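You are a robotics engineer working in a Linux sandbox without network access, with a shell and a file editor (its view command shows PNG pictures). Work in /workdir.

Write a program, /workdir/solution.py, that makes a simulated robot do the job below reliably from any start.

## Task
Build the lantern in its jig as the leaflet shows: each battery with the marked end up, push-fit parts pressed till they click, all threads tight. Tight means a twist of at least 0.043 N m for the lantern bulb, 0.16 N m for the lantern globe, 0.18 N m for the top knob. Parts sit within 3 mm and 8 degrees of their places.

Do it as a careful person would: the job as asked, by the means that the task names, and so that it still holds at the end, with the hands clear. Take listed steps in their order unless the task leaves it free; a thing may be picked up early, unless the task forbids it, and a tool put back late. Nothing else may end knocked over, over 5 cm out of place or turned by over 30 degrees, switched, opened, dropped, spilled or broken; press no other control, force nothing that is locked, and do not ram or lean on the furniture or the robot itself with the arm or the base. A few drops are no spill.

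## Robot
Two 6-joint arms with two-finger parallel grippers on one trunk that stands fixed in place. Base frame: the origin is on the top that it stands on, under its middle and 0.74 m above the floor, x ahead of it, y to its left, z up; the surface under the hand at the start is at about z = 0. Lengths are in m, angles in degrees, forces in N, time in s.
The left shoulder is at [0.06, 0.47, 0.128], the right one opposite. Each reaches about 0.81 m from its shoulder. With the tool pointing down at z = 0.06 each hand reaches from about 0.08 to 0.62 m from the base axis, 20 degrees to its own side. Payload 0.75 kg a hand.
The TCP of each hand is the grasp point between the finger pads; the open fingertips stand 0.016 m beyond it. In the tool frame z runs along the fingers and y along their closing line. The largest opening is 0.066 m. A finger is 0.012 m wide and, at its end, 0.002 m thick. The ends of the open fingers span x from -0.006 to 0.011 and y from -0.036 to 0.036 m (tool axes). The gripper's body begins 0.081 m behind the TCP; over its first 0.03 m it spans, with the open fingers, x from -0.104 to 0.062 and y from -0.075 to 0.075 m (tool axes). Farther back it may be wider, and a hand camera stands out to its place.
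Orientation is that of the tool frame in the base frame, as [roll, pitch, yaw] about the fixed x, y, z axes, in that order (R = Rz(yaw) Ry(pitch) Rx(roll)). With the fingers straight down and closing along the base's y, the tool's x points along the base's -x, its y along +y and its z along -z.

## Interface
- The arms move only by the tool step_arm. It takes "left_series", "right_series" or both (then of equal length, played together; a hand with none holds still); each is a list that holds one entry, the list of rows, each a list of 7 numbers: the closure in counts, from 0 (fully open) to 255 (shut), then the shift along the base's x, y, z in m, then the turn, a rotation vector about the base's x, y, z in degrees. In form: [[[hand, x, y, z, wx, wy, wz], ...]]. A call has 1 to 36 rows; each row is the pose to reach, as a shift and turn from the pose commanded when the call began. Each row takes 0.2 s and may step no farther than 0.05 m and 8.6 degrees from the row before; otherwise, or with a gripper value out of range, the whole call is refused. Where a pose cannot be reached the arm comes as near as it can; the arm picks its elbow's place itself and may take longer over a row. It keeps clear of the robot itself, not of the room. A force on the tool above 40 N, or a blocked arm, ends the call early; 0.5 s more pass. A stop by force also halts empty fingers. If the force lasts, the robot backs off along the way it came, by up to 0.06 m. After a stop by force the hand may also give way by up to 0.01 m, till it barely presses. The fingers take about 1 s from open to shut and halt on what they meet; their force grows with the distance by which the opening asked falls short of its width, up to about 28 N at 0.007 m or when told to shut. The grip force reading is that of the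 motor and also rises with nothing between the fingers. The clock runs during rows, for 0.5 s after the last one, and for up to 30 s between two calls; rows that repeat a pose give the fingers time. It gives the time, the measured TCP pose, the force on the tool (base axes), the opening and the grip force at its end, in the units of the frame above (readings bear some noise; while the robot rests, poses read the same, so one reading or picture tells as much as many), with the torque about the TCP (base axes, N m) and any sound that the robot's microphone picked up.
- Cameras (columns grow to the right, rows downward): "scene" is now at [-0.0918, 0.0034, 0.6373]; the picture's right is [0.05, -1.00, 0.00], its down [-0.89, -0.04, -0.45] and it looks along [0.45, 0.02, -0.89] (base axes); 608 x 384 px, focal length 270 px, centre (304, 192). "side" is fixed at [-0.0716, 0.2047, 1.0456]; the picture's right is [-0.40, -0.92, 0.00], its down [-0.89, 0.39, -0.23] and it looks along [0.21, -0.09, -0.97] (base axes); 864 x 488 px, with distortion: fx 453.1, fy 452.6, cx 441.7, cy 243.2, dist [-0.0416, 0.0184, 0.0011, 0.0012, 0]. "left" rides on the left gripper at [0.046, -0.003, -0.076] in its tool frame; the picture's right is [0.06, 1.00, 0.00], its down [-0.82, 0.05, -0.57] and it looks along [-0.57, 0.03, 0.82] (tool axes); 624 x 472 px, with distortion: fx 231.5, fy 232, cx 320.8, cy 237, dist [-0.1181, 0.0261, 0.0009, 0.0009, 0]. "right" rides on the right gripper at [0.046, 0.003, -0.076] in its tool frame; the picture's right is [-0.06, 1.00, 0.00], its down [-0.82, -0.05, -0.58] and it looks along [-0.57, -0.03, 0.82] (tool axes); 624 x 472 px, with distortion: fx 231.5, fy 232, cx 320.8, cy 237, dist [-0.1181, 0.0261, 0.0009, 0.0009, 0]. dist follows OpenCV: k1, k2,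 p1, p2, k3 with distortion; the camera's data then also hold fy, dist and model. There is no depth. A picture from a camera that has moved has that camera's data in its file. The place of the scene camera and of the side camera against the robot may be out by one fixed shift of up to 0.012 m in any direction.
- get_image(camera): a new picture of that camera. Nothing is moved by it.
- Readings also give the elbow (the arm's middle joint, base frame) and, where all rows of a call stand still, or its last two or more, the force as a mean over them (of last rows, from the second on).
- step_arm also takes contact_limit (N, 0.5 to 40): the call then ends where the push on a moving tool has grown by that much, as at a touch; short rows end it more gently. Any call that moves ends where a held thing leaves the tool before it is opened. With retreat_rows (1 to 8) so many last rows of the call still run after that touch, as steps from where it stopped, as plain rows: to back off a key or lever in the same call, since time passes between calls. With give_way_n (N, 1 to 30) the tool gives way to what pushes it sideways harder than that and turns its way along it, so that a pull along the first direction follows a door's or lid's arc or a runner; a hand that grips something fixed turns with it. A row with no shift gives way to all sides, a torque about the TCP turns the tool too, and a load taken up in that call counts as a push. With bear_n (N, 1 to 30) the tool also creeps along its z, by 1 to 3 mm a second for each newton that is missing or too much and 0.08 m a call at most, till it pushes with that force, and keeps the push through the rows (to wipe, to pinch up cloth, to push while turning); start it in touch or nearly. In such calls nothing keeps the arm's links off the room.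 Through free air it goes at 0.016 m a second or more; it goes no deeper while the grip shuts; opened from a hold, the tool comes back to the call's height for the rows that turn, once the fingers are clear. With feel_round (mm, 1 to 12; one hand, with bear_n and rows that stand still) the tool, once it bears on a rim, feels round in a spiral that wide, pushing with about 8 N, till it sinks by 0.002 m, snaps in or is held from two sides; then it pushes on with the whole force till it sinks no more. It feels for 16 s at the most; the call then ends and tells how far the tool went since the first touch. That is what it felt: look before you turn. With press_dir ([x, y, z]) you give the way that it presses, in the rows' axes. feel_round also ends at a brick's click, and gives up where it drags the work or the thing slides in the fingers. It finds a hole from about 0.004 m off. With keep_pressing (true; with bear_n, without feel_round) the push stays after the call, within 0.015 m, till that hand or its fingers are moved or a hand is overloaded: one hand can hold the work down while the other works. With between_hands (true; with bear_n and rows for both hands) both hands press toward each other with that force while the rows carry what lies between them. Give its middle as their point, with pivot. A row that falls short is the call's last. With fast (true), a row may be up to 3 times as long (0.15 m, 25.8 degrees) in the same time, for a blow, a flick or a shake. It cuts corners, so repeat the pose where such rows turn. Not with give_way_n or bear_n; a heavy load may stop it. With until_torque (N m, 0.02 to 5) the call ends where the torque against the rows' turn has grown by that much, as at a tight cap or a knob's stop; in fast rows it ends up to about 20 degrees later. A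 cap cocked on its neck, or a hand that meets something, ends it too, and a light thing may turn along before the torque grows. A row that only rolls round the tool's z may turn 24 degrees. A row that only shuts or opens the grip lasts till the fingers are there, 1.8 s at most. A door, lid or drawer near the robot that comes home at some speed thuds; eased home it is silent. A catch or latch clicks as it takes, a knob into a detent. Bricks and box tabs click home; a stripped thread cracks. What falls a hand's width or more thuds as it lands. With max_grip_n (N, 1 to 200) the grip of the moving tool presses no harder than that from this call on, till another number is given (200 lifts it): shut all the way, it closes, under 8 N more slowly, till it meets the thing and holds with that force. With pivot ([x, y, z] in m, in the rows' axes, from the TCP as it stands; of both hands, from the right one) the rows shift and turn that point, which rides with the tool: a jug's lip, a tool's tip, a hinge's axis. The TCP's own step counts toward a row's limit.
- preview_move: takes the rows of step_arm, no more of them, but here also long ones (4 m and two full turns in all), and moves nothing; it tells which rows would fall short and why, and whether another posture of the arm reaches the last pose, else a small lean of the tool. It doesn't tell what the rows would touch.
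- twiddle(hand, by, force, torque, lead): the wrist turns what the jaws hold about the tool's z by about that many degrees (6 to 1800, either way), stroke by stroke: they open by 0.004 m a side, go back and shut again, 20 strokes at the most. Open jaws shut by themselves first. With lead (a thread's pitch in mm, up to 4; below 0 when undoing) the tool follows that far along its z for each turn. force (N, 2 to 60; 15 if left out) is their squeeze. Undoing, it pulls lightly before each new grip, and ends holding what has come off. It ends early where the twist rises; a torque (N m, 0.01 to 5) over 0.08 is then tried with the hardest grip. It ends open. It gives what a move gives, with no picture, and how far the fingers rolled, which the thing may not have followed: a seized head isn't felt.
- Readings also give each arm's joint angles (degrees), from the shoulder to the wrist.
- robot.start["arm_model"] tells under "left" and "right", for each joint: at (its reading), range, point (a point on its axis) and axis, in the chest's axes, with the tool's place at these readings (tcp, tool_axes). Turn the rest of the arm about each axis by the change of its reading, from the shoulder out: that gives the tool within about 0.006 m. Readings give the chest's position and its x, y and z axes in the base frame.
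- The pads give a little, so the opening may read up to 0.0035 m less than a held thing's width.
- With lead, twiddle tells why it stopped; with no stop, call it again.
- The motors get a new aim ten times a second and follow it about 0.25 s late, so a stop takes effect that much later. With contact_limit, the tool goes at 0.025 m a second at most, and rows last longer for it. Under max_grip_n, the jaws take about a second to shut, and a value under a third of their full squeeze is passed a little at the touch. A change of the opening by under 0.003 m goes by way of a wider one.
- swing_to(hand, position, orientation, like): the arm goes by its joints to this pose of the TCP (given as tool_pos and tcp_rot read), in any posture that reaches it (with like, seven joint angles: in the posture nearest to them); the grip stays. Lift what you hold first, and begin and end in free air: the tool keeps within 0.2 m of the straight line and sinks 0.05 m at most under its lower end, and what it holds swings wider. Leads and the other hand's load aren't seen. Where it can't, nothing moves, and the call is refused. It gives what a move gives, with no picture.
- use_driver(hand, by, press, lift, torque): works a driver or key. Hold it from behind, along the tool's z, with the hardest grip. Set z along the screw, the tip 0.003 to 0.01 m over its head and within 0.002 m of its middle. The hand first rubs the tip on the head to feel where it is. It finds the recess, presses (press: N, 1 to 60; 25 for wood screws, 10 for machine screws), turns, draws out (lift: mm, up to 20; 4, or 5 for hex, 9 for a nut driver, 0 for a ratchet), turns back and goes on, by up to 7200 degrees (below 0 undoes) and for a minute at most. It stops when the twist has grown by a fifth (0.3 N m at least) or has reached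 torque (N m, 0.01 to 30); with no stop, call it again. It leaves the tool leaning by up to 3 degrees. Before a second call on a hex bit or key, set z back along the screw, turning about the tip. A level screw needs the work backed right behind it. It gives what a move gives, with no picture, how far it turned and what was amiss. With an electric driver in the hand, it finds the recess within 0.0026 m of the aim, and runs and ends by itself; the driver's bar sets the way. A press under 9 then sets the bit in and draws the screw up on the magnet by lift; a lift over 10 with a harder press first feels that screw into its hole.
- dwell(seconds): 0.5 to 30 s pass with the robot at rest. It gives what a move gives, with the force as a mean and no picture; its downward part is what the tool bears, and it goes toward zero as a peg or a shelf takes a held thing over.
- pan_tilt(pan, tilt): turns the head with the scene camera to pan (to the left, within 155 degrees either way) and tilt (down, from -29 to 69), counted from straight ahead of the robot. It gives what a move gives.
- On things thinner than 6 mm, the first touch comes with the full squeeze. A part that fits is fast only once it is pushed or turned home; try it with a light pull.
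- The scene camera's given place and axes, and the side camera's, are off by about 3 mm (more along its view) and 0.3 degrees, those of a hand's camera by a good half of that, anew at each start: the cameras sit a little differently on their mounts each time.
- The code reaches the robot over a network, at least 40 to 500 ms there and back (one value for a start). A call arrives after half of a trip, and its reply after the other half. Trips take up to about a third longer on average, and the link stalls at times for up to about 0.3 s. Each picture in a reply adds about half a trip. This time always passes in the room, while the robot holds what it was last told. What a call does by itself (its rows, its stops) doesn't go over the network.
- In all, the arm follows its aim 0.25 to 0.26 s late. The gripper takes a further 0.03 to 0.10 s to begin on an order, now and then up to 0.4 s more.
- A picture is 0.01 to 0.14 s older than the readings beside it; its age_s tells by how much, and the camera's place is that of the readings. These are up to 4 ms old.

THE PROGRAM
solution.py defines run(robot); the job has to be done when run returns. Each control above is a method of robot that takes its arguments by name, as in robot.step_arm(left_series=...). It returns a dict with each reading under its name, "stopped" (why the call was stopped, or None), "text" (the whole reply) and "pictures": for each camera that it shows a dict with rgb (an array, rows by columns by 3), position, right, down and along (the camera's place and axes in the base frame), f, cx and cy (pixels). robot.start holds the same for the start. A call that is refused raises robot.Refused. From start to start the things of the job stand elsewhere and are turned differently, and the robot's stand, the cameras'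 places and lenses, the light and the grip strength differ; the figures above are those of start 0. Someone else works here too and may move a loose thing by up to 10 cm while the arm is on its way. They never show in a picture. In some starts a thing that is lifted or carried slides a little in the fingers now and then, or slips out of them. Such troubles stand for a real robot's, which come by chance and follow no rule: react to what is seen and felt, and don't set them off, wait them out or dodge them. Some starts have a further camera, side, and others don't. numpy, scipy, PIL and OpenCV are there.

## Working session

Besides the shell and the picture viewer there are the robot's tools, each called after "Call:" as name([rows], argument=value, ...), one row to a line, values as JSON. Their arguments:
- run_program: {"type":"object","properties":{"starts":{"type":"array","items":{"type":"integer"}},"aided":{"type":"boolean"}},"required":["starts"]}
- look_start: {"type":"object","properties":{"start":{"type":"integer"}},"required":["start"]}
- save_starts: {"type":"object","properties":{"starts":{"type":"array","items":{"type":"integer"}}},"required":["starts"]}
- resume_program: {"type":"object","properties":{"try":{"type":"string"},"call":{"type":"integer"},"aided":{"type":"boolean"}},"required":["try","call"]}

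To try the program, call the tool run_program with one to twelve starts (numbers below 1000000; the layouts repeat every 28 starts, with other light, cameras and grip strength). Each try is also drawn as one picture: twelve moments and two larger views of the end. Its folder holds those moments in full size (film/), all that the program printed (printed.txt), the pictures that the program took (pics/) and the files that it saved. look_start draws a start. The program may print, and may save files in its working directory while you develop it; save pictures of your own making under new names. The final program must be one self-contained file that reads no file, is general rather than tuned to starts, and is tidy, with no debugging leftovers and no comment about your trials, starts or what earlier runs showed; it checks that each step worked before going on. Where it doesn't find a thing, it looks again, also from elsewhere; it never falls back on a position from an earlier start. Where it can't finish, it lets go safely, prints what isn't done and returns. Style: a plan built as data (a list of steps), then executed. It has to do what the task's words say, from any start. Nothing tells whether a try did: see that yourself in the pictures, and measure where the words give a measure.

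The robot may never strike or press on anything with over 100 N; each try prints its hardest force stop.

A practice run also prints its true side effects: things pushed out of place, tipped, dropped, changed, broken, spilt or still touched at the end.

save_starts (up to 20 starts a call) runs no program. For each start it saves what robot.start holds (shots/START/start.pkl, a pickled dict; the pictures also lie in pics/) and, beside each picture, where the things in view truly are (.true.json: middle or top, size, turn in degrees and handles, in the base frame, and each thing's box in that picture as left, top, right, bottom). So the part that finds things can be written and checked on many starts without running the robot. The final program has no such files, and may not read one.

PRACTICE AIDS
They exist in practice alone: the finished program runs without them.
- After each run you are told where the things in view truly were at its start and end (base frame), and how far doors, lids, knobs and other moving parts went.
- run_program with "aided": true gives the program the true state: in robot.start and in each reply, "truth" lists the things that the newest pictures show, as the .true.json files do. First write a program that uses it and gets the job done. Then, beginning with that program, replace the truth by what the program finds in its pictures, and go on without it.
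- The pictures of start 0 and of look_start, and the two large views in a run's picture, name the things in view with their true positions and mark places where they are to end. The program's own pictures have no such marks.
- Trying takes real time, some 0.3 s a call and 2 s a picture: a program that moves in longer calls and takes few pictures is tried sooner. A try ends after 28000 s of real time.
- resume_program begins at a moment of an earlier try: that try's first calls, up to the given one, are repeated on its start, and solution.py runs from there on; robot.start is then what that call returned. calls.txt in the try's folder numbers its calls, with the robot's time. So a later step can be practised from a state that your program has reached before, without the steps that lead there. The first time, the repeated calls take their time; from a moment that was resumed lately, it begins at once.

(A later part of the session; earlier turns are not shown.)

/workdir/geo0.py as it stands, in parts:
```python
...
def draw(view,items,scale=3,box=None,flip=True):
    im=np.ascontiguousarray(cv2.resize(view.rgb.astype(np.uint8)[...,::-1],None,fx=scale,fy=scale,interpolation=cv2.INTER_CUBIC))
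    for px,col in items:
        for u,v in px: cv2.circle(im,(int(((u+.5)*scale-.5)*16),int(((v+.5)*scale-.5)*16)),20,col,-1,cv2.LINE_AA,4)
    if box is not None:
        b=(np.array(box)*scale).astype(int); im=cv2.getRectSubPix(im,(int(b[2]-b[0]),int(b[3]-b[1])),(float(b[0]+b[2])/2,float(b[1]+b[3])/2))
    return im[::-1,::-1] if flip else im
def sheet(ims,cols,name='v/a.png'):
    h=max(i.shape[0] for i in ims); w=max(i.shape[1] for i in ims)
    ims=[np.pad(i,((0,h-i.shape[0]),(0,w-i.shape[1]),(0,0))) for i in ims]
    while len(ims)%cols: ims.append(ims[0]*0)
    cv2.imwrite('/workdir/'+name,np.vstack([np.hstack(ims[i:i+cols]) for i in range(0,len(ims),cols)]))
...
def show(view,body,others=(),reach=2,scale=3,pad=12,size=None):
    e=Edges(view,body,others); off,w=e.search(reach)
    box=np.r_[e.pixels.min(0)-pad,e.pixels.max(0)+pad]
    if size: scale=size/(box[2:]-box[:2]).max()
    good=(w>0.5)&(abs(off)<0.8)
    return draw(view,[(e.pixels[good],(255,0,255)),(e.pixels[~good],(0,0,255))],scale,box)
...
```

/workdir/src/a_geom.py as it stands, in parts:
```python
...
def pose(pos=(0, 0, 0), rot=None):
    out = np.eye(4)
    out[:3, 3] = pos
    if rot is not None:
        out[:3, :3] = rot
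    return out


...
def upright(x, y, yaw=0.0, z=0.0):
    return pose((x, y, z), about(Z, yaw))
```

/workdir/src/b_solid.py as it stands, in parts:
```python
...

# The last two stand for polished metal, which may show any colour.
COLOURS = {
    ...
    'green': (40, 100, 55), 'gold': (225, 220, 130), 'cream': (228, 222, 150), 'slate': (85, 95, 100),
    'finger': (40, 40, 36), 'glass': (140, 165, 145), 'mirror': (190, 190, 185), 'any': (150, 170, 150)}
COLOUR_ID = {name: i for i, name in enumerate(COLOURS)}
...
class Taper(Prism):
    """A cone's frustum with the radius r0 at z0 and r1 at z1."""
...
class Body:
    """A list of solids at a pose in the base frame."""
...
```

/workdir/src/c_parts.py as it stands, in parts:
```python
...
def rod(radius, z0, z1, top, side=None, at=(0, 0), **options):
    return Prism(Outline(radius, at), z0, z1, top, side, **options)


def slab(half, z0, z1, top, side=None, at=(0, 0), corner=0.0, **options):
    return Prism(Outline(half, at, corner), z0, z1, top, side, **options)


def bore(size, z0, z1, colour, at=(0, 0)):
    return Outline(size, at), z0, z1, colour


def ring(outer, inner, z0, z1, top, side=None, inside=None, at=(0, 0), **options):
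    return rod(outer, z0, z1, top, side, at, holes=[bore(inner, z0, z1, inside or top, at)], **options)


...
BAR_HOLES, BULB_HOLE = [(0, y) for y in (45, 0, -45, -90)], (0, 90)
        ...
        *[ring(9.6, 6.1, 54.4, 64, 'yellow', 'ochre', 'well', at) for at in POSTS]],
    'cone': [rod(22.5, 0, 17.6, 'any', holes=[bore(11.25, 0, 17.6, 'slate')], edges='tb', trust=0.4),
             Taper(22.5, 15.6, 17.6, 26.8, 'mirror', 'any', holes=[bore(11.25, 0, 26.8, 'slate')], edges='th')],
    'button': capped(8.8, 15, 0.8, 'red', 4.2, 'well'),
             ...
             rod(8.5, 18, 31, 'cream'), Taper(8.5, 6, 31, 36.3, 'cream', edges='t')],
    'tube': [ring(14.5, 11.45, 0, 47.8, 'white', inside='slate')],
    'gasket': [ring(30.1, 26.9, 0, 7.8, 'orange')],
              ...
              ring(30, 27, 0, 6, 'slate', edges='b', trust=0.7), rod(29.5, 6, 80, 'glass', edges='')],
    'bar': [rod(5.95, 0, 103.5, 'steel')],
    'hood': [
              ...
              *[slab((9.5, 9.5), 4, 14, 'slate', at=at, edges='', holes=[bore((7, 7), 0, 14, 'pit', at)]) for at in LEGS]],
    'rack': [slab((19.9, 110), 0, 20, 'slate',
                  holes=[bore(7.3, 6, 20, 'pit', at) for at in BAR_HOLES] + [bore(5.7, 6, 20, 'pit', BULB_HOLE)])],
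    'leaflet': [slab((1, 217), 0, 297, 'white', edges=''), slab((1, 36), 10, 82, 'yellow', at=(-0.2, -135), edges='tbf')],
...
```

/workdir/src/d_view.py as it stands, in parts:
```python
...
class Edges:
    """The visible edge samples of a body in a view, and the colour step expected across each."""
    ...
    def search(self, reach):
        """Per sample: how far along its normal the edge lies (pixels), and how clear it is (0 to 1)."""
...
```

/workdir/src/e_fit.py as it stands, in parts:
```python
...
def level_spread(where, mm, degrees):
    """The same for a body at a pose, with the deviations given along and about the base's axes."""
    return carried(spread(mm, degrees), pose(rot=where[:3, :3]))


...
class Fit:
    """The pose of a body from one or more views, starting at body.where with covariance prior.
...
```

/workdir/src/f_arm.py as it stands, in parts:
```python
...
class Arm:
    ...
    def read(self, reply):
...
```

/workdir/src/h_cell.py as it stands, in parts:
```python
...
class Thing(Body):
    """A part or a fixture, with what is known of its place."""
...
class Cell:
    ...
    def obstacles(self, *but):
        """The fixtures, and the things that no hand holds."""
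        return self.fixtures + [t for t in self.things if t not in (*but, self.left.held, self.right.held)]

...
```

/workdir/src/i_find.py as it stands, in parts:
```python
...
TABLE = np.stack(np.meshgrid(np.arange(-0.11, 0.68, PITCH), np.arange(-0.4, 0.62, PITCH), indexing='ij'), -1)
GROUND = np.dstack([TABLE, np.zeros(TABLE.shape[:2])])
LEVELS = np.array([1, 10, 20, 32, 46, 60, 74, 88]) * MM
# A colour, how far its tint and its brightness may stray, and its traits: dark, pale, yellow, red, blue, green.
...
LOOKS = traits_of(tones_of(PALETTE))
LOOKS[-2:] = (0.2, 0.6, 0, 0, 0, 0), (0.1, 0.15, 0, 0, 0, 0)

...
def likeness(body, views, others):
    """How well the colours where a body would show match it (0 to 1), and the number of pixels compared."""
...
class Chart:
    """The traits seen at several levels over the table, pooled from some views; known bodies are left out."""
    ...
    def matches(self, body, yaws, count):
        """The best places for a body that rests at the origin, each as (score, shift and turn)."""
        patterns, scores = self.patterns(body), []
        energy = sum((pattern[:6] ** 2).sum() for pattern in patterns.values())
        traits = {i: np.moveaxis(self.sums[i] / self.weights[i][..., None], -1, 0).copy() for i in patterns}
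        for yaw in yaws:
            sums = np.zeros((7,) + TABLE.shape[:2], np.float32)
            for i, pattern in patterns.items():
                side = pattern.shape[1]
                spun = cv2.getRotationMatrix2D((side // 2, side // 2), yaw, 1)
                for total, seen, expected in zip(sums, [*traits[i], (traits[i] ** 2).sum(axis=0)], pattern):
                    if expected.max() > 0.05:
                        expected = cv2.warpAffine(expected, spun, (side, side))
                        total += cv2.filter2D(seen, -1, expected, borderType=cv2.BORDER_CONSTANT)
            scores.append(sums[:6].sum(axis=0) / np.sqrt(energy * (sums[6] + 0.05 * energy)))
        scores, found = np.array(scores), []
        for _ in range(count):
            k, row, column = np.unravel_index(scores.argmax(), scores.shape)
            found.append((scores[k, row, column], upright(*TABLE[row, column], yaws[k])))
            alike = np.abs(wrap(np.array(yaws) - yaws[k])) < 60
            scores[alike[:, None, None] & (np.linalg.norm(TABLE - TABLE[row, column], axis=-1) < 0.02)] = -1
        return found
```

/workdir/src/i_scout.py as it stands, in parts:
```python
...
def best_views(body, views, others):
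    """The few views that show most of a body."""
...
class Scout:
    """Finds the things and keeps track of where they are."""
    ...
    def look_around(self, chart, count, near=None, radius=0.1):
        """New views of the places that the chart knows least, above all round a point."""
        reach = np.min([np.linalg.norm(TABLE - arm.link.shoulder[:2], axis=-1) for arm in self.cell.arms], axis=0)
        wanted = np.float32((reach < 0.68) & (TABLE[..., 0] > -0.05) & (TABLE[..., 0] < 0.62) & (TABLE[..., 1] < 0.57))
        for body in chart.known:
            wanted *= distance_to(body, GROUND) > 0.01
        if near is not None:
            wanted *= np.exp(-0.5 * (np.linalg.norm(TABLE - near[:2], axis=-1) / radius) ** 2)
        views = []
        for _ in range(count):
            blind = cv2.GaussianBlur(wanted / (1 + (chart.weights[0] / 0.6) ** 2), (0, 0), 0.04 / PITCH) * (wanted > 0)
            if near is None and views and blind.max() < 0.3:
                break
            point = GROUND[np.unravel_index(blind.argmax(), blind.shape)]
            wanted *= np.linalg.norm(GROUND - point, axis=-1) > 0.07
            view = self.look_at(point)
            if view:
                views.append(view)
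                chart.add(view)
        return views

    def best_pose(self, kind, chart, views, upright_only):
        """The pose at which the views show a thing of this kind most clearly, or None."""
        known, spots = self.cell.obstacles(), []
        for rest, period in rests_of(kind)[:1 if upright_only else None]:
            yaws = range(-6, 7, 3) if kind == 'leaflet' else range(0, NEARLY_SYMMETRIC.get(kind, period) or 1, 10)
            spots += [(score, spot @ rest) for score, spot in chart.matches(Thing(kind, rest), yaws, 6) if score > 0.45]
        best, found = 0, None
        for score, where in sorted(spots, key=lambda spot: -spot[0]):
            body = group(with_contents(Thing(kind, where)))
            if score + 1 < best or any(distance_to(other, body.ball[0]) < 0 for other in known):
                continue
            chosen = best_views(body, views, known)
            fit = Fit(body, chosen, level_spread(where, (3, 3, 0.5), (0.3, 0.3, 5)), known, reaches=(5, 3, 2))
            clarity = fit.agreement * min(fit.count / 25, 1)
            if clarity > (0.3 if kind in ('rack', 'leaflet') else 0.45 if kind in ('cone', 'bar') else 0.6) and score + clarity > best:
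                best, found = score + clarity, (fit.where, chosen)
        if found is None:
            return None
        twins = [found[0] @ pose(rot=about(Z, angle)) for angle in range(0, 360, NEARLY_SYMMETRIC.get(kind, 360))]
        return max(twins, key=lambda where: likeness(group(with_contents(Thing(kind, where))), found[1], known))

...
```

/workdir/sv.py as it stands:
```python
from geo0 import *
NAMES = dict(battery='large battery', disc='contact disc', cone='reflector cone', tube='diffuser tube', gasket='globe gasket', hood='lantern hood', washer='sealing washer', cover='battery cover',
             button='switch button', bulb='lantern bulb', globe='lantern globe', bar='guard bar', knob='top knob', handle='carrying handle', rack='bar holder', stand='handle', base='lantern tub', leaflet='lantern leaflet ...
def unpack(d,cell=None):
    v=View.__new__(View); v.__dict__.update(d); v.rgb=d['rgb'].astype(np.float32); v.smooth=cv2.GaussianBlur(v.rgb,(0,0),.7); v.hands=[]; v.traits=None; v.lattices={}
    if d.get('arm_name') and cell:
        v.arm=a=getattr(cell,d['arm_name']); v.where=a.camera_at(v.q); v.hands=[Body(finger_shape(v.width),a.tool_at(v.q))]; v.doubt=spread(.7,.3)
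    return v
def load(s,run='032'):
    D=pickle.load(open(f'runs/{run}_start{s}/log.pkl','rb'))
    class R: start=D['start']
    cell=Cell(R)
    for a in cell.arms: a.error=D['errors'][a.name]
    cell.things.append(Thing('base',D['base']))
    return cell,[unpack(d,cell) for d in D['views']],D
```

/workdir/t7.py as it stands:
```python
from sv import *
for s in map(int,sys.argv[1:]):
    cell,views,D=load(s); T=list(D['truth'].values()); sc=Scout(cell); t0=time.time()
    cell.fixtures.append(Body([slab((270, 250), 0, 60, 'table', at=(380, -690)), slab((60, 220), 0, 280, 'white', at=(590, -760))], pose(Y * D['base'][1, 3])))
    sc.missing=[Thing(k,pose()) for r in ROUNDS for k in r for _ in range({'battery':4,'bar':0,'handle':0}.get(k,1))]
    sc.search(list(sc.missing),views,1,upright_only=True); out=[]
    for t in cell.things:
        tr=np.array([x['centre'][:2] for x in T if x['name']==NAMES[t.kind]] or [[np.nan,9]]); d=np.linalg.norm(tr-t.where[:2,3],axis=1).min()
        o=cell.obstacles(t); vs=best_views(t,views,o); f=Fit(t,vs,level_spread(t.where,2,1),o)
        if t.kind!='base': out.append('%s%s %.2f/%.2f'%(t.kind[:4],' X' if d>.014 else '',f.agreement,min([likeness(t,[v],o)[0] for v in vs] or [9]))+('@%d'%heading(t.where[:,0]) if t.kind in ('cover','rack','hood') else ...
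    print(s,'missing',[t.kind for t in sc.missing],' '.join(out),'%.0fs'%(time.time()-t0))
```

View /workdir/v/a.png

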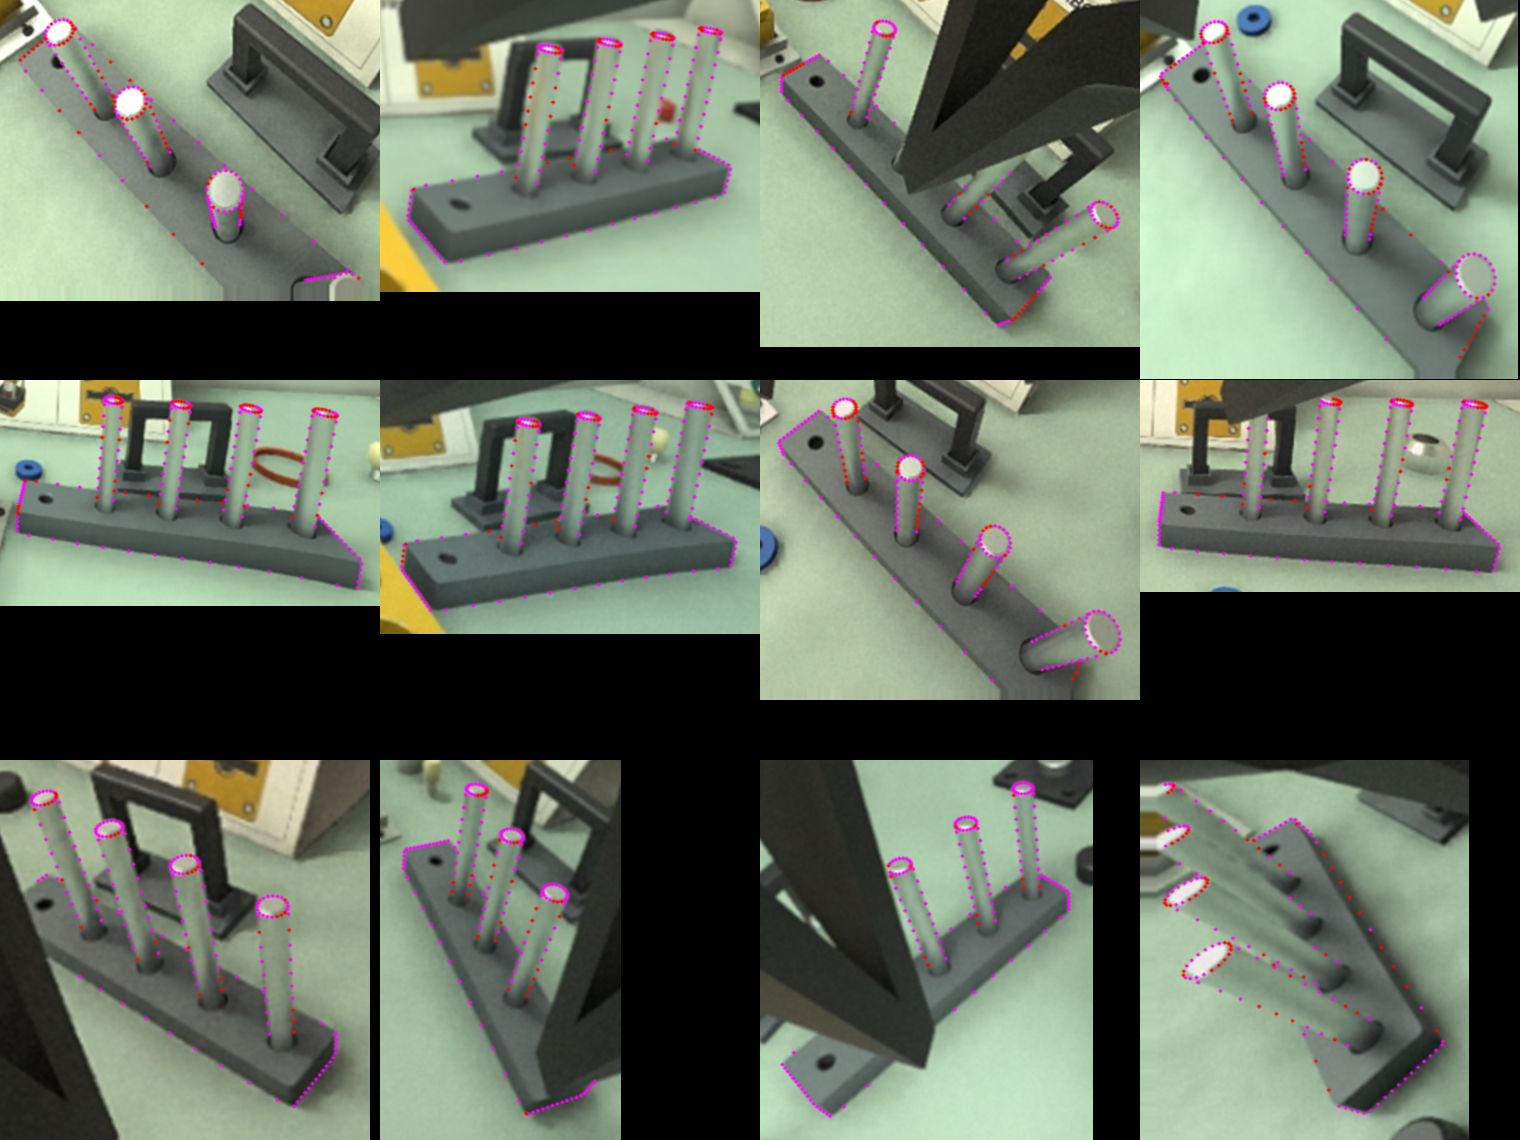

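```bash
cd /workdir && python3 - <<'EOF'
import re
p='src/c_parts.py'; s=open(p).read()
s=s.replace("'bar': [rod(5.95, 0, 103.5, 'steel')],","'bar': [rod(5.95, 0, 102.7, 'mirror', 'any')],")
s=s.replace("""slab((19.9, 110), 0, 20, 'slate',
                  holes=[bore(7.3, 6, 20, 'pit', at) for at in BAR_HOLES] + [bore(5.7, 6, 20, 'pit', BULB_HOLE)])""","""slab((19.5, 109.3), 0, 20.5, 'slate',
                  holes=[bore(7.3, 6, 20.5, 'pit', at) for at in BAR_HOLES] + [bore(5.7, 6, 20.5, 'pit', BULB_HOLE)])""")
open(p,'w').write(s)
EOF
(python3 t7.py 1 9 18 > v/o1.txt &  python3 t7.py 22 11 13 > v/o2.txt; wait); cat v/o1.txt v/o2.txt
```

```text
1 missing ['tube'] cove 0.95/0.87@166 hood 0.97/0.90@96 disc 0.97/0.72 rack 0.85/0.91@6 bar 0.67/0.48 bar 0.70/0.38 bar X 0.78/0.33 bar X 0.74/0.40 stan 0.95/0.91 hand 0.78/0.89 leaf 0.89/0.34 glob 0.98/0.83 batt 0.90/0.64 batt 0.89/0.63 batt 0.90/0.60 batt 0.84/0.57 gask 0.99/0.78 wash 0.97/0.81 knob 0.98/0.93 butt 0.98/0.89 bulb 0.89/0.80 cone 0.80/0.54 28s
9 missing [] cove 0.96/0.85@5 hood 0.96/0.89@66 disc 0.95/0.77 rack 0.89/0.92@0 bar 0.68/0.59 bar 0.74/0.35 bar X 0.79/0.40 bar X 0.78/0.45 stan 0.91/0.93 hand 0.91/0.90 leaf 0.86/0.30 glob 0.92/0.69 batt 0.85/0.71 batt 0.91/0.65 batt 0.87/0.69 batt 0.81/0.60 gask 0.99/0.83 wash 0.98/0.81 knob 0.98/0.93 butt 0.98/0.80 bulb 0.88/0.89 tube 0.70/0.62 cone 0.44/0.45 29s
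18 missing [] cove 0.96/0.86@7 hood 0.97/0.88@155 disc 0.98/0.86 rack 0.94/0.93@0 bar 0.63/0.65 bar 0.80/0.38 bar X 0.74/0.38 bar X 0.73/0.43 stan 0.92/0.93 hand 0.89/0.90 leaf 0.82/0.27 glob 0.95/0.77 batt 0.88/0.69 batt 0.89/0.67 batt 0.88/0.65 batt 0.87/0.62 gask 0.98/0.76 wash 0.95/0.85 knob 0.98/0.89 butt 0.98/0.71 bulb 0.85/0.86 tube 0.71/0.52 cone 0.67/0.60 26s
22 missing ['globe', 'cone'] cove 0.97/0.86@2 hood 0.98/0.83@-4 disc 0.90/0.65 rack 0.88/0.92@-12 bar 0.69/0.27 bar 0.68/0.22 bar X 0.64/0.25 bar X 0.56/0.30 stan 0.93/0.93 hand 0.89/0.90 leaf 0.90/0.30 batt 0.88/0.64 batt 0.83/0.67 batt 0.99/0.61 batt 0.87/0.63 gask 0.97/0.80 wash 0.90/0.72 knob 0.98/0.88 butt 0.98/0.71 bulb 0.83/0.84 tube 0.79/0.60 24s
11 missing ['battery'] cove 0.96/0.87@-3 hood 0.98/0.87@139 disc 0.97/0.80 rack 0.87/0.88@11 bar 0.77/0.40 bar 0.69/0.61 bar X 0.72/0.37 bar X 0.78/0.41 stan 0.95/0.94 hand 0.90/0.90 leaf 0.81/0.21 glob 0.97/0.82 batt 0.90/0.56 batt 0.89/0.56 batt 0.85/0.55 gask 0.99/0.25 wash 0.88/0.76 knob 0.92/0.90 butt 0.98/0.86 bulb 0.89/0.78 tube 0.70/0.51 cone 0.62/0.35 27s
13 missing [] cove 0.96/0.85@90 hood 0.94/0.89@89 disc 0.94/0.72 rack 0.88/0.90@-4 bar 0.65/0.49 bar 0.67/0.48 bar X 0.83/0.48 bar X 0.83/0.52 stan 0.97/0.91 hand 0.90/0.93 leaf 0.81/0.23 glob 0.82/0.72 batt 0.86/0.64 batt 0.84/0.62 batt 0.90/0.67 batt 0.86/0.64 gask 0.97/0.76 wash 0.91/0.76 knob 0.97/0.84 butt 0.97/0.71 bulb 0.90/0.88 tube 0.70/0.60 cone 0.82/0.65 27s
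```

```bash
cd /workdir && cat > t9.py <<'EOF'
from sv import *
ims=[]
for s,kind in ((1,'tube'),(9,'tube'),(9,'cone'),(22,'cone'),(11,'cone')):
    cell,views,D=load(s); T=list(D['truth'].values()); o=cell.obstacles()
    c=[x['centre'] for x in T if x['name']==NAMES[kind]][0]
    t=Thing(kind,upright(c[0],c[1])); vs=best_views(t,views,o)
    t.where=Fit(t,vs,level_spread(t.where,(8,8,.5),.3),o,reaches=(10,6,4,2)).where
    f=Fit(t,vs,level_spread(t.where,(3,3,.5),.3),o,reaches=(5,3,2)); print(s,kind,np.round(c,3),f.where[:2,3],np.round(f.agreements,2))
    ch=Chart(views,o); print('   ',[(round(float(a),2),int(1000*np.linalg.norm(b[:2,3]-f.where[:2,3]))) for a,b in ch.matches(Thing(kind,pose()),[0],12)])
    for v,w in list(zip(vs,f.seen_at)):
        e=Edges(v,Body(t.solids,w),o)
        if len(e)<3: ims+=[np.zeros((9,9,3),np.uint8)]*2; continue
        box=np.r_[e.pixels.min(0)-12,e.pixels.max(0)+12]; sc_=230/(box[2:]-box[:2]).max()
        ims+= [draw(v,[],sc_,box), show(v,Body(t.solids,w),o,size=230)]
    while len(ims)%6: ims.append(np.zeros((9,9,3),np.uint8))
sheet(ims,6)
EOF
python3 t9.py
```

```text
1 tube [ 0.26 -0.24  0.02] [ 0.26 -0.24] [0.71 0.89 0.91]
    [(0.75, 560), (0.74, 576), (0.74, 588), (0.73, 420), (0.73, 600), (0.73, 494), (0.72, 571), (0.71, 497), (0.71, 500), (0.71, 611), (0.71, 507), (0.7, 435)]
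9 tube [0.24 0.07 0.02] [0.24 0.07] [0.83 0.62 0.75]
    [(0.76, 477), (0.74, 460), (0.73, 294), (0.73, 325), (0.73, 441), (0.72, 325), (0.72, 422), (0.72, 337), (0.71, 404), (0.7, 362), (0.7, 353), (0.69, 341)]
9 cone [0.13 0.26 0.01] [0.12 0.26] [0.69 0.77 0.75]
    [(0.73, 226), (0.72, 646), (0.71, 373), (0.7, 451), (0.69, 632), (0.67, 412), (0.67, 494), (0.67, 5), (0.67, 416), (0.66, 658), (0.66, 88), (0.66, 517)]
22 cone [0.17 0.15 0.01] [0.17 0.15] [0.72 0.67 0.77]
    [(0.69, 4), (0.69, 248), (0.68, 289), (0.68, 317), (0.68, 271), (0.67, 332), (0.66, 259), (0.65, 395), (0.65, 314), (0.65, 264), (0.64, 252), (0.64, 259)]
11 cone [0.24 0.2  0.01] [0.24 0.19] [0.89 0.68 0.79]
    [(0.7, 469), (0.69, 198), (0.69, 5), (0.68, 449), (0.68, 143), (0.68, 171), (0.67, 223), (0.67, 92), (0.67, 217), (0.67, 280), (0.66, 232), (0.66, 331)]
```

View /workdir/v/a.png

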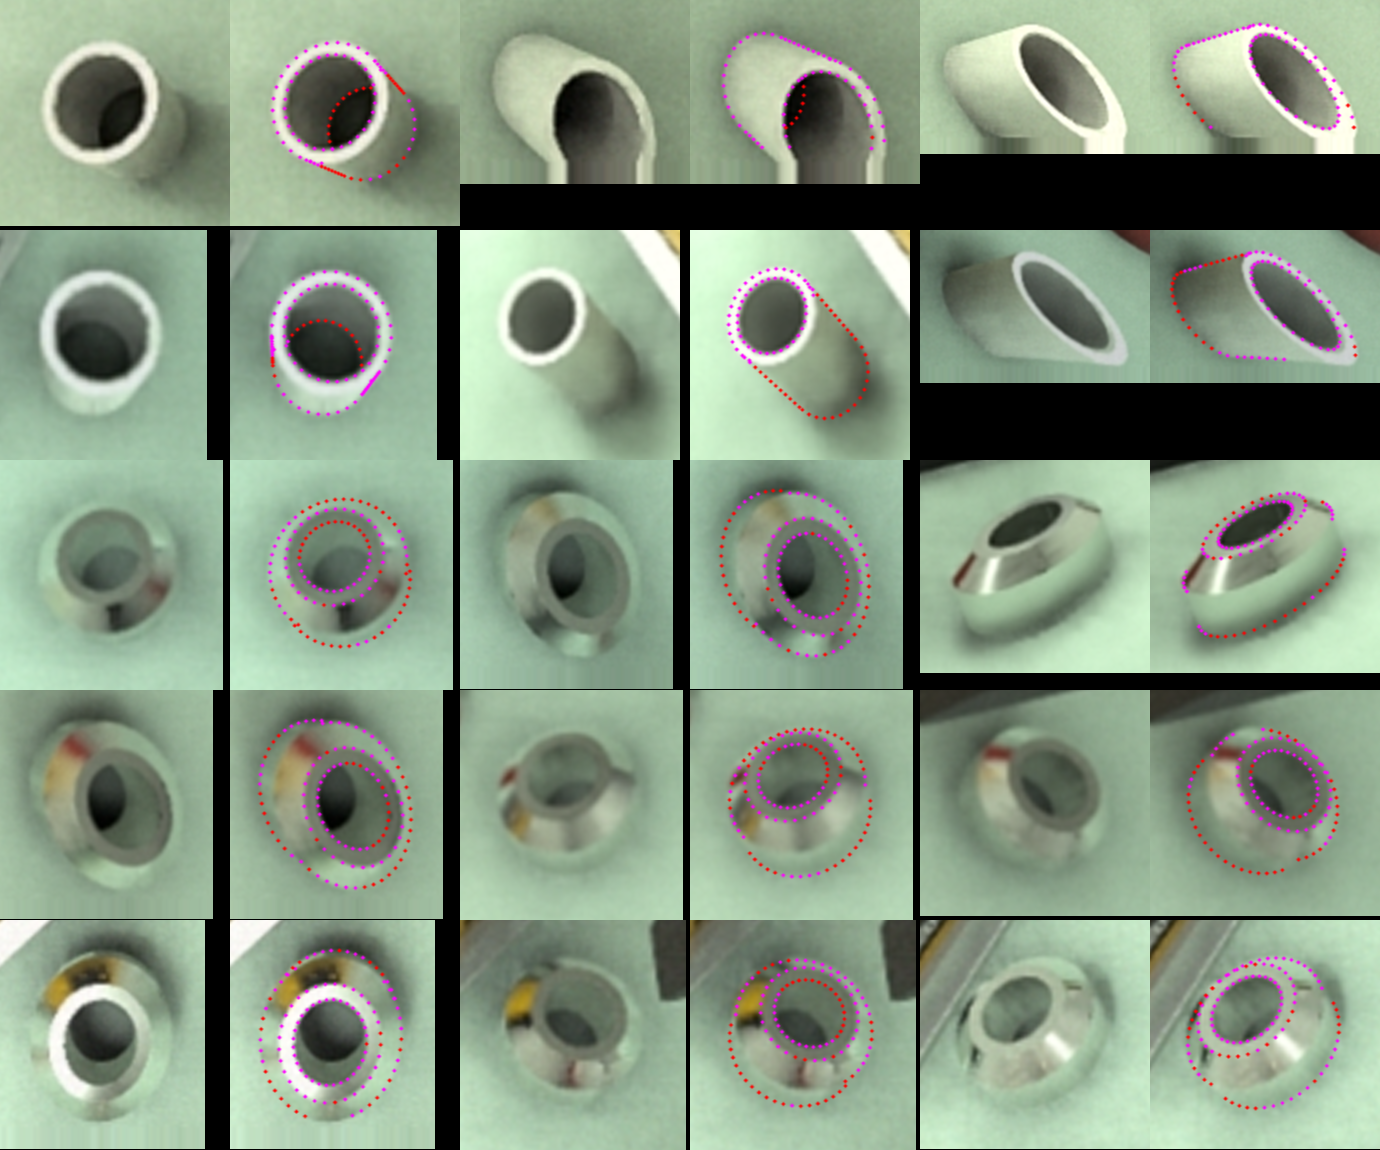

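```bash
cd /workdir && python3 - <<'EOF'
p='src/c_parts.py'; s=open(p).read()
s=s.replace("'tube': [ring(14.5, 11.45, 0, 47.8, 'white', inside='slate')],","'tube': [rod(14.5, 0, 47.8, 'white', 'mirror', holes=[bore(11.45, 0, 23, 'slate'), bore(11.45, 25, 47.8, 'slate')])],")
s=s.replace("""[rod(22.5, 0, 17.6, 'any', holes=[bore(11.25, 0, 17.6, 'slate')], edges='tb', trust=0.4),
             Taper(22.5, 15.6, 17.6, 26.8, 'mirror', 'any', holes=[bore(11.25, 0, 26.8, 'slate')], edges='th')]""","""[rod(22.5, 0, 17.6, 'any', holes=[bore(11.25, 0, 17.6, 'gloom')], edges='tb', trust=0.25),
             Taper(22.5, 15.6, 17.6, 26.8, 'mirror', 'any', holes=[bore(11.25, 0, 26.8, 'gloom')], edges='th')]""")
open(p,'w').write(s)
p='src/b_solid.py'; s=open(p).read()
s=s.replace("'mirror': (190, 190, 185), 'any': (150, 170, 150)}","'mirror': (190, 190, 185), 'any': (150, 170, 150),\n    'gloom': (90, 100, 90)}").replace("The last two stand","The last three stand")
open(p,'w').write(s)
p='src/i_find.py'; s=open(p).read()
s=s.replace("LOOKS[-2:] = (0.2, 0.6, 0, 0, 0, 0), (0.1, 0.15, 0, 0, 0, 0)","LOOKS[-3:] = (0.2, 0.6, 0, 0, 0, 0), (0.1, 0.15, 0, 0, 0, 0), (0.6, 0.2, 0, 0, 0, 0)")
open(p,'w').write(s)
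EOF
cat > t8.py <<'EOF'
from sv import *
for s in map(int,sys.argv[1:]):
    cell,views,D=load(s); T=list(D['truth'].values()); sc=Scout(cell); t0=time.time()
    cell.fixtures.append(Body([slab((270, 250), 0, 60, 'table', at=(380, -690)), slab((60, 220), 0, 280, 'white', at=(590, -760))], pose(Y * D['base'][1, 3])))
    sc.missing=[Thing(k,pose()) for r in ROUNDS for k in r for _ in range({'battery':4,'bar':0,'handle':0,'tube':0,'cone':0}.get(k,1))]
    sc.search(list(sc.missing),views,1,upright_only=True); o=cell.obstacles(); ch=Chart(views,o)
    for kind in ('tube','cone'):
        c=np.array([x['centre'] for x in T if x['name']==NAMES[kind]][0]); row=[]
        for a,w in ch.matches(Thing(kind,pose()),[0],8):
            t=Thing(kind,w); vs=best_views(t,views,o); f=Fit(t,vs,level_spread(w,(3,3,.5),.3),o,reaches=(5,3,2))
            row.append('%s%.2f/%.2f/%.2f(%d,%d)'%('*'*bool(np.linalg.norm(w[:2,3]-c[:2])<.015),a,f.agreement,likeness(Thing(kind,f.where),vs,o)[0],w[0,3]*100,w[1,3]*100))
        print(s,kind,' '.join(row))
EOF
(python3 t8.py 1 9 18 > v/o1.txt &  python3 t8.py 22 11 13 > v/o2.txt; wait); cat v/o1.txt v/o2.txt
```

```text
1 tube *0.78/0.88/0.81(26,-24) 0.70/0.11/0.75(62,-14) 0.67/0.18/0.73(65,-13) 0.67/0.21/0.51(16,-16) 0.66/0.07/0.72(60,-15) 0.66/0.11/0.52(27,49) 0.65/0.10/0.50(25,46) 0.64/0.06/0.46(22,50)
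1 cone *0.76/0.53/0.65(15,-16) 0.73/0.26/0.55(26,-24) 0.73/0.15/0.71(62,-14) 0.69/0.10/0.73(61,-15) 0.67/0.17/0.68(64,-13) 0.67/0.22/0.65(27,49) 0.65/0.18/0.62(25,46) 0.63/0.17/0.69(25,48)
9 tube *0.79/0.91/0.85(24,7) 0.64/0.10/0.77(64,29) 0.63/0.02/0.63(64,-11) 0.61/0.18/0.74(62,29) 0.59/0.17/0.36(-8,-9) 0.58/0.02/0.56(63,-12) 0.57/0.23/0.39(11,26) 0.57/0.20/0.85(67,29)
9 cone 0.73/0.26/0.62(24,7) 0.67/0.01/0.66(66,-10) 0.67/0.03/0.42(-8,-9) *0.66/0.44/0.51(12,26) 0.63/0.09/0.58(65,29) 0.62/0.06/0.45(-8,-23) 0.61/0.23/0.40(26,48) 0.61/0.10/0.37(-8,-7)
18 tube *0.77/0.82/0.87(23,-27) 0.63/0.14/0.73(63,30) 0.62/0.10/0.72(61,30) 0.61/0.11/0.76(65,30) 0.59/0.19/0.45(52,-24) 0.58/0.13/0.52(-8,12) 0.58/0.10/0.35(-8,-9) 0.57/0.12/0.36(-8,-24)
18 cone 0.71/0.38/0.67(23,-27) 0.65/0.06/0.39(-8,-8) *0.64/0.68/0.62(53,-24) 0.64/0.11/0.68(65,-10) 0.63/0.10/0.58(65,30) 0.62/0.13/0.59(-8,-29) 0.61/0.07/0.48(-8,-24) 0.61/0.01/0.54(-8,-10)
22 tube *0.71/0.79/0.77(48,23) 0.66/0.03/0.69(63,9) 0.64/0.03/0.64(65,11) 0.63/0.14/0.43(-8,24) 0.63/0.01/0.65(61,8) 0.63/0.17/0.50(17,15) 0.62/0.07/0.70(65,8) 0.61/0.06/0.50(-8,-21)
22 cone 0.71/0.43/0.63(49,23) *0.70/0.33/0.47(17,14) 0.69/0.02/0.65(63,10) 0.67/0.10/0.50(-8,23) 0.66/0.01/0.63(65,10) 0.66/0.00/0.57(-8,-14) 0.65/0.08/0.65(61,9) 0.64/0.01/0.56(-8,-16)
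11 tube *0.78/0.88/0.75(29,3) 0.65/0.30/0.49(24,19) 0.63/0.16/0.76(66,36) 0.62/0.09/0.75(64,36) 0.58/0.07/0.70(61,37) 0.55/0.08/0.51(-8,11) 0.54/0.12/0.38(37,55) 0.54/0.07/0.54(-9,9)
11 cone *0.70/0.67/0.53(24,19) 0.70/0.41/0.67(29,3) 0.65/0.06/0.42(-8,-5) 0.62/0.14/0.57(65,36) 0.60/0.02/0.42(-8,-7) 0.58/0.11/0.48(38,55) 0.58/0.22/0.34(30,1) 0.58/0.07/0.71(65,-3)
13 tube *0.76/0.83/0.77(49,-16) 0.68/0.21/0.55(42,-17) 0.62/0.13/0.66(64,33) 0.62/0.03/0.51(63,-6) 0.60/0.12/0.66(61,34) 0.60/0.19/0.66(66,34) 0.58/0.09/0.66(59,34) 0.58/0.13/0.35(-8,-23)
13 cone *0.75/0.68/0.72(42,-17) 0.72/0.28/0.68(50,-16) 0.66/0.01/0.57(64,-5) 0.65/0.04/0.39(-8,-8) 0.63/0.06/0.35(-8,-22) 0.62/0.16/0.50(65,33) 0.62/0.07/0.44(-8,-24) 0.61/0.13/0.37(-8,-6)
```

```bash
cd /workdir && python3 - <<'EOF'
p='src/i_find.py'; s=open(p).read()
s=s.replace("LEVELS = np","IN_REACH = (TABLE[..., 0] > -0.04) & (TABLE[..., 0] < 0.61) & (TABLE[..., 1] < 0.58)\nLEVELS = np")
s=s.replace("scores, found = np.array(scores), []","scores, found = np.array(scores) * IN_REACH, []")
open(p,'w').write(s)
p='src/i_scout.py'; s=open(p).read()
s=s.replace("np.float32((reach < 0.68) & (TABLE[..., 0] > -0.05) & (TABLE[..., 0] < 0.62) & (TABLE[..., 1] < 0.57))","np.float32((reach < 0.68) & IN_REACH)")
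s=s.replace("level_spread(where, (3, 3, 0.5), (0.3, 0.3, 5)), known, reaches=(5, 3, 2))","level_spread(where, (4, 4, 0.5), (0.3, 0.3, 5)), known, reaches=(8, 5, 3, 2))")
open(p,'w').write(s)
EOF
sed -i 's/reaches=(5,3,2))$/reaches=(8,5,3,2))/; s/(3,3,.5),.3/(4,4,.5),.3/' t8.py
(python3 t8.py 1 9 18 > v/o1.txt &  python3 t8.py 22 11 13 > v/o2.txt; wait); cat v/o1.txt v/o2.txt | cut -c1-150
```

```text
1 tube *0.78/0.88/0.80(26,-24) 0.69/0.10/0.75(60,-14) 0.67/0.18/0.51(16,-16) 0.66/0.15/0.52(27,49) 0.65/0.14/0.47(25,46) 0.64/0.14/0.45(22,50) 0.63/0.
1 cone *0.76/0.69/0.68(15,-16) 0.73/0.34/0.55(26,-24) 0.68/0.10/0.72(60,-14) 0.67/0.27/0.63(27,49) 0.65/0.17/0.63(25,46) 0.63/0.19/0.67(25,48) 0.63/0.
9 tube *0.79/0.91/0.84(24,7) 0.57/0.29/0.39(11,26) 0.49/0.06/0.51(60,30) 0.48/0.11/0.42(60,-13) 0.47/0.10/0.32(25,49) 0.46/0.15/0.38(37,51) 0.45/0.16/
9 cone 0.73/0.42/0.61(24,7) *0.66/0.61/0.52(12,26) 0.61/0.20/0.39(26,48) 0.59/0.15/0.33(28,49) 0.57/0.52/0.59(23,8) 0.56/0.23/0.34(24,49) 0.56/0.21/0.
18 tube *0.77/0.83/0.87(23,-27) 0.61/0.10/0.73(60,31) 0.59/0.23/0.46(52,-24) 0.55/0.10/0.58(58,31) 0.47/0.07/0.54(56,31) 0.47/0.26/0.67(35,52) 0.46/0.
18 cone 0.71/0.46/0.67(23,-27) *0.64/0.68/0.62(53,-24) 0.58/0.13/0.53(60,31) *0.52/0.13/0.33(55,-25) 0.50/0.15/0.50(58,31) 0.47/0.28/0.42(25,-27) 0.44
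22 tube *0.72/0.79/0.77(48,23) 0.63/0.18/0.49(17,15) 0.61/0.04/0.60(60,8) 0.54/0.28/0.51(16,16) 0.53/0.05/0.57(58,7) 0.49/0.11/0.50(60,6) 0.48/0.23/0.
22 cone 0.71/0.43/0.62(49,23) *0.70/0.62/0.46(17,14) 0.62/0.10/0.66(60,8) 0.57/0.21/0.45(16,16) 0.55/0.45/0.48(49,21) 0.53/0.15/0.67(58,7) *0.48/0.24/
11 tube *0.78/0.88/0.75(29,3) 0.65/0.33/0.52(24,19) 0.54/0.06/0.70(60,37) 0.54/0.14/0.33(37,55) 0.54/0.33/0.52(23,21) 0.51/0.24/0.36(30,1) 0.51/0.08/0
11 cone *0.70/0.80/0.54(24,19) 0.70/0.51/0.64(29,3) 0.58/0.18/0.46(38,55) 0.58/0.25/0.36(30,1) 0.56/0.29/0.47(23,20) 0.54/0.29/0.36(28,5) 0.50/0.17/0.
13 tube *0.76/0.83/0.77(49,-16) 0.68/0.30/0.55(42,-17) 0.61/0.21/0.63(60,34) 0.60/0.16/0.62(58,34) 0.56/0.12/0.63(56,34) 0.53/0.13/0.54(54,34) 0.51/0.
13 cone *0.75/0.85/0.72(42,-17) 0.72/0.46/0.68(50,-16) 0.58/0.14/0.52(60,33) 0.58/0.18/0.48(58,34) 0.54/0.14/0.50(56,34) 0.51/0.16/0.28(43,-15) 0.51/0
```

```bash
cd /workdir && python3 - <<'EOF'
p='src/i_scout.py'; s=open(p).read()
s=s.replace("if clarity > (0.3 if kind in ('rack', 'leaflet') else 0.45 if kind in ('cone', 'bar') else 0.6) and score + clarity > best:","if clarity > 0.55 and score + clarity > best:")
open(p,'w').write(s)
EOF
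for i in 3 4 5 6 7 8 9 10 11 13; do echo "#e$i"; grep -v "^$" x/e$i.py | cut -c1-230; done; grep -n "class Rec\|class \|def " x/common.py
```

```text
#e3
def run(robot):
    cell = load_state(robot, '015', 'bat1'); cell.robot.n = 68
    get(cell, 'battery', 0).where = pose((.187, .354, .0614), OVER)
    try:
        for i, at, rot in ((0, (-23, -23, 71.3), OVER), (1, (-23, 23, 9.9), None), (2, (23, -23, 9.9), None)):
            g, seat = fetch(cell, free(cell, 'battery'), at, 36, rot=rot)
            if i == 2: bear(g, seat, 8, feel_round=3)
            else: lower(g, seat, (31, 15, 2, -2))
            release(cell, g, seat); save_state(cell, 'bat%d' % i)
        g, seat = fetch(cell, get(cell, 'disc'), (0, 0, 71.3), 11.5); save_held(cell, 'disc_over', g, seat)
        lower(g, seat, (8, 2, -2, -5)); release(cell, g, seat); save_state(cell, 'disc')
        g, seat = fetch(cell, get(cell, 'cover'), (0, 0, 37.4), 9, 50); save_held(cell, 'cover_over', g, seat)
        lower(g, seat, (7, 4, 1, -1, -3, -5, -7)); release(cell, g, seat); save_state(cell, 'cover')
    finally:
        dump(cell)
#e4
def run(robot):
    cell = load_state(robot, '016', 'cover'); base = get(cell, 'base')
    get(cell, 'cover').where = base.where @ pose((0, 0, .0385))
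    try:
        g, seat = fetch(cell, get(cell, 'cone'), (0, 0, 99), 29, leans=[0]); save_held(cell, 'cone_over', g, seat)
        lower(g, seat, (25, 20, 12, 6, 2, 0, -2)); save_held(cell, 'cone_low', g, seat); release(cell, g, shifted(seat, -Z * .006)); save_state(cell, 'cone')
        g, seat = fetch(cell, get(cell, 'button'), (-43.3, 0, 92.9), 9, 15); save_held(cell, 'button_over', g, seat)
        lower(g, seat, (7, 4, 1, -1, -3, -5)); release(cell, g, seat); save_state(cell, 'button')
        g, seat = fetch(cell, get(cell, 'bulb'), (0, 0, 117), 11, leans=[0]); save_held(cell, 'bulb_over', g, seat)
        lower(g, seat, (9, 7, 5, 3)); save_held(cell, 'bulb_low', g, seat)
    finally:
        dump(cell)
#e5
def run(robot):
    cell, g, seat = load_held(robot, '017', 'bulb_low'); base = get(cell, 'base'); L = cell.left
    try:
        bear(g, seat, 3)
        twiddle(g, seat, by=360, lead=1.5, torque=0.06, force=15)
        twiddle(g, seat, by=1080, lead=1.5, torque=0.06, force=15)
        twiddle(g, seat, by=720, lead=1.5, torque=0.06, force=15)
        release(cell, g, seat); save_state(cell, 'bulb')
        poke(cell, L, apply(base.where, np.array([-43.3, 0, 108]) * MM), 0, (10, 20, 28), 0)
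        poke(cell, L, apply(base.where, np.array([0, 0, 119.7]) * MM), .025, (10, 20, 28))
        save_state(cell, 'poked')
    finally:
        dump(cell)
#e6
def run(robot):
    cell = load_state(robot, '018', 'poked'); L = cell.left
    curve(cell, L, get(cell, 'bulb'), (.03, .045, .06, .075, .09, .11, .13, .16, .2, .25, .3, .4))
#e7
def run(robot):
    cell = load_state(robot, '018', 'poked'); base = get(cell, 'base')
    try:
        g, seat = fetch(cell, get(cell, 'tube'), (0, 0, 119.7), 8, 36); save_held(cell, 'tube_over', g, seat)
        lower(g, seat, (6, 2, -2, -6, -9)); release(cell, g, seat); save_state(cell, 'tube')
        g, seat = fetch(cell, get(cell, 'gasket'), (0, 0, 92.9), 14.5, 78); save_held(cell, 'gasket_over', g, seat)
        lower(g, seat, (11, 6, 2, -1, -4, -7)); release(cell, g, seat); save_state(cell, 'gasket')
        g, seat = fetch(cell, get(cell, 'globe'), (0, 0, 100.7), 7, 70, leans=[0]); save_held(cell, 'globe_over', g, seat)
        lower(g, seat, (7, 5, 3, 1)); save_held(cell, 'globe_low', g, seat)
        twiddle(g, seat, by=1440, lead=2, torque=0.25, force=20)
        save_held(cell, 'globe_tw', g, seat); release(cell, g, seat); save_state(cell, 'globe')
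    finally:
        dump(cell)
#e8
def run(robot):
    cell = load_state(robot, '020', 'gasket'); base = get(cell, 'base'); t = get(cell, 'globe'); L = cell.left
    try:
        g = Router(cell, t).first_grasp(Place(base.where @ pose((0, 0, .1)), 7, 70, [0])); t.where = g.source
        tool = t.where @ inverse(g.hold.in_hand); L.closure = 0
        cell.travel(L, L.posture(shifted(tool, Z * .075))); L.settle(shifted(tool, Z * .03), across=1 * MM, height=3 * MM)
        for i in range(8):
            L.settle(tool, across=1 * MM); L.grip(0); f0 = L.reply['left_gripper_force']
            s = L.straight(shifted(L.tool, Z * .012)); a = truth(cell, 'globe', 'left')[0][0][2]
            s = s or L.straight(shifted(L.tool, Z * .04)); b = truth(cell, 'globe', 'left')[0][0][2]
            print(i, s, a, b, 'w %.1f' % (L.width / MM), f0, L.reply['left_gripper_force'], L.force, L.miss(tool) / MM)
            if not s: L.straight(shifted(tool, Z * .003)); L.straight(shifted(tool, -Z * .001), free=False)
            L.grip(FULL_OPENING)
    finally:
        dump(cell)
#e9
def run(robot):
    cell = load_state(robot, '020', 'globe'); base = get(cell, 'base'); L = cell.left
    try:
        curve(cell, L, get(cell, 'globe'), (.12, .2, .26), 20, 2)
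        L.straight(shifted(L.tool, Z * .075), free=False); after(cell, L, get(cell, 'globe')); save_state(cell, 'globe2')
        for i in range(4):
            g, seat = fetch(cell, get(cell, 'bar', i), (*POSTS[i], 92.9), 9.6); save_held(cell, 'bar_over%d' % i, g, seat)
            lower(g, seat, (7, 3, 0, -3, -6, -9)); release(cell, g, seat); save_state(cell, 'bar%d' % i)
    finally:
        dump(cell)
#e10
def run(robot):
    cell = load_state(robot, '024', 'hood'); base = get(cell, 'base'); L = cell.left
    try:
        g, seat = fetch(cell, get(cell, 'washer'), (0, 0, 207), 18); save_held(cell, 'washer_over', g, seat)
        lower(g, seat, (14, 6, 2, -1, -4)); release(cell, g, seat); save_state(cell, 'washer')
        g, seat = fetch(cell, get(cell, 'knob'), (0, 0, 215), 10, leans=[0]); save_held(cell, 'knob_over', g, seat)
        lower(g, seat, (9, 7, 5, 3)); save_held(cell, 'knob_low', g, seat)
    finally:
        dump(cell)
#e11
def run(robot):
    cell, g, seat = load_held(robot, '025', 'knob_low'); base = get(cell, 'base'); L = cell.left; knob = g.arm.held
    L.held = None; knob.where = shifted(seat, Z * 7 * MM); knob.fitted = True; cell.robot.n = 690
    try:
        for i in range(5):
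            tool = regrip(cell, L, knob, .042)
            q = L.q.copy(); q[5] = np.radians(30); L.follow([q]); tool = pose(tool[:3, 3], swing(L.tool[:3, 2], -Z) @ L.tool[:3, :3]); L.settle(tool)
            t0 = cell.robot.clock
            L.read(cell.robot.twiddle(hand='left', by=1080, lead=2, torque=.24, force=30)); L.forget_command()
            tr = truth(cell, 'knob', 'left')
            print(tr, L.miss(tool) / MM, np.degrees(L.q), L.force, L.width, cell.robot.clock - t0)
            knob.where[2, 3] = tr[0][0][2] - .01
            if 'rose to the torque' in L.reply['text']: break
        L.grip(.042); L.straight(shifted(L.tool, Z * .05), free=False); after(cell, L, knob); save_state(cell, 'knob')
        g, seat = fetch(cell, get(cell, 'handle'), (0, 0, 195), 9, 40); save_held(cell, 'handle_over', g, seat)
        lower(g, seat, (7, 3, 0, -3, -6, -9)); release(cell, g, seat); save_state(cell, 'handle')
    finally:
        dump(cell)
#e13
def run(robot):
    cell = load_state(robot, '027', 'knob'); L = cell.left; base = get(cell, 'base')
    for x, y in POSTS:
        poke(cell, L, apply(base.where, np.array([x, y, 196.4]) * MM), 0.002, (12, 20), yaw=45)
    poke(cell, L, apply(base.where, np.array([0, 0, 235]) * MM), 0.002, (12, 25))
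7:def keep(view, tag):
10:def dump(cell):
12:def park(cell, arm):
19:def start0(robot):
30:def spy(arm, verbose=False):
32:    def wrapped(commands, **o):
39:def calibrate(cell, base):
56:class Proxy:
58:    def __init__(s, robot, n=0): s.robot, s.n, s.start, s.Refused, s.clock = robot, n, robot.start, robot.Refused, 0
59:    def __getattr__(s, name):
60:        def call(**kw):
67:def save_state(cell, name):
71:def load_state(robot, run, name):
83:def say(arm, goal, tag=''):
```

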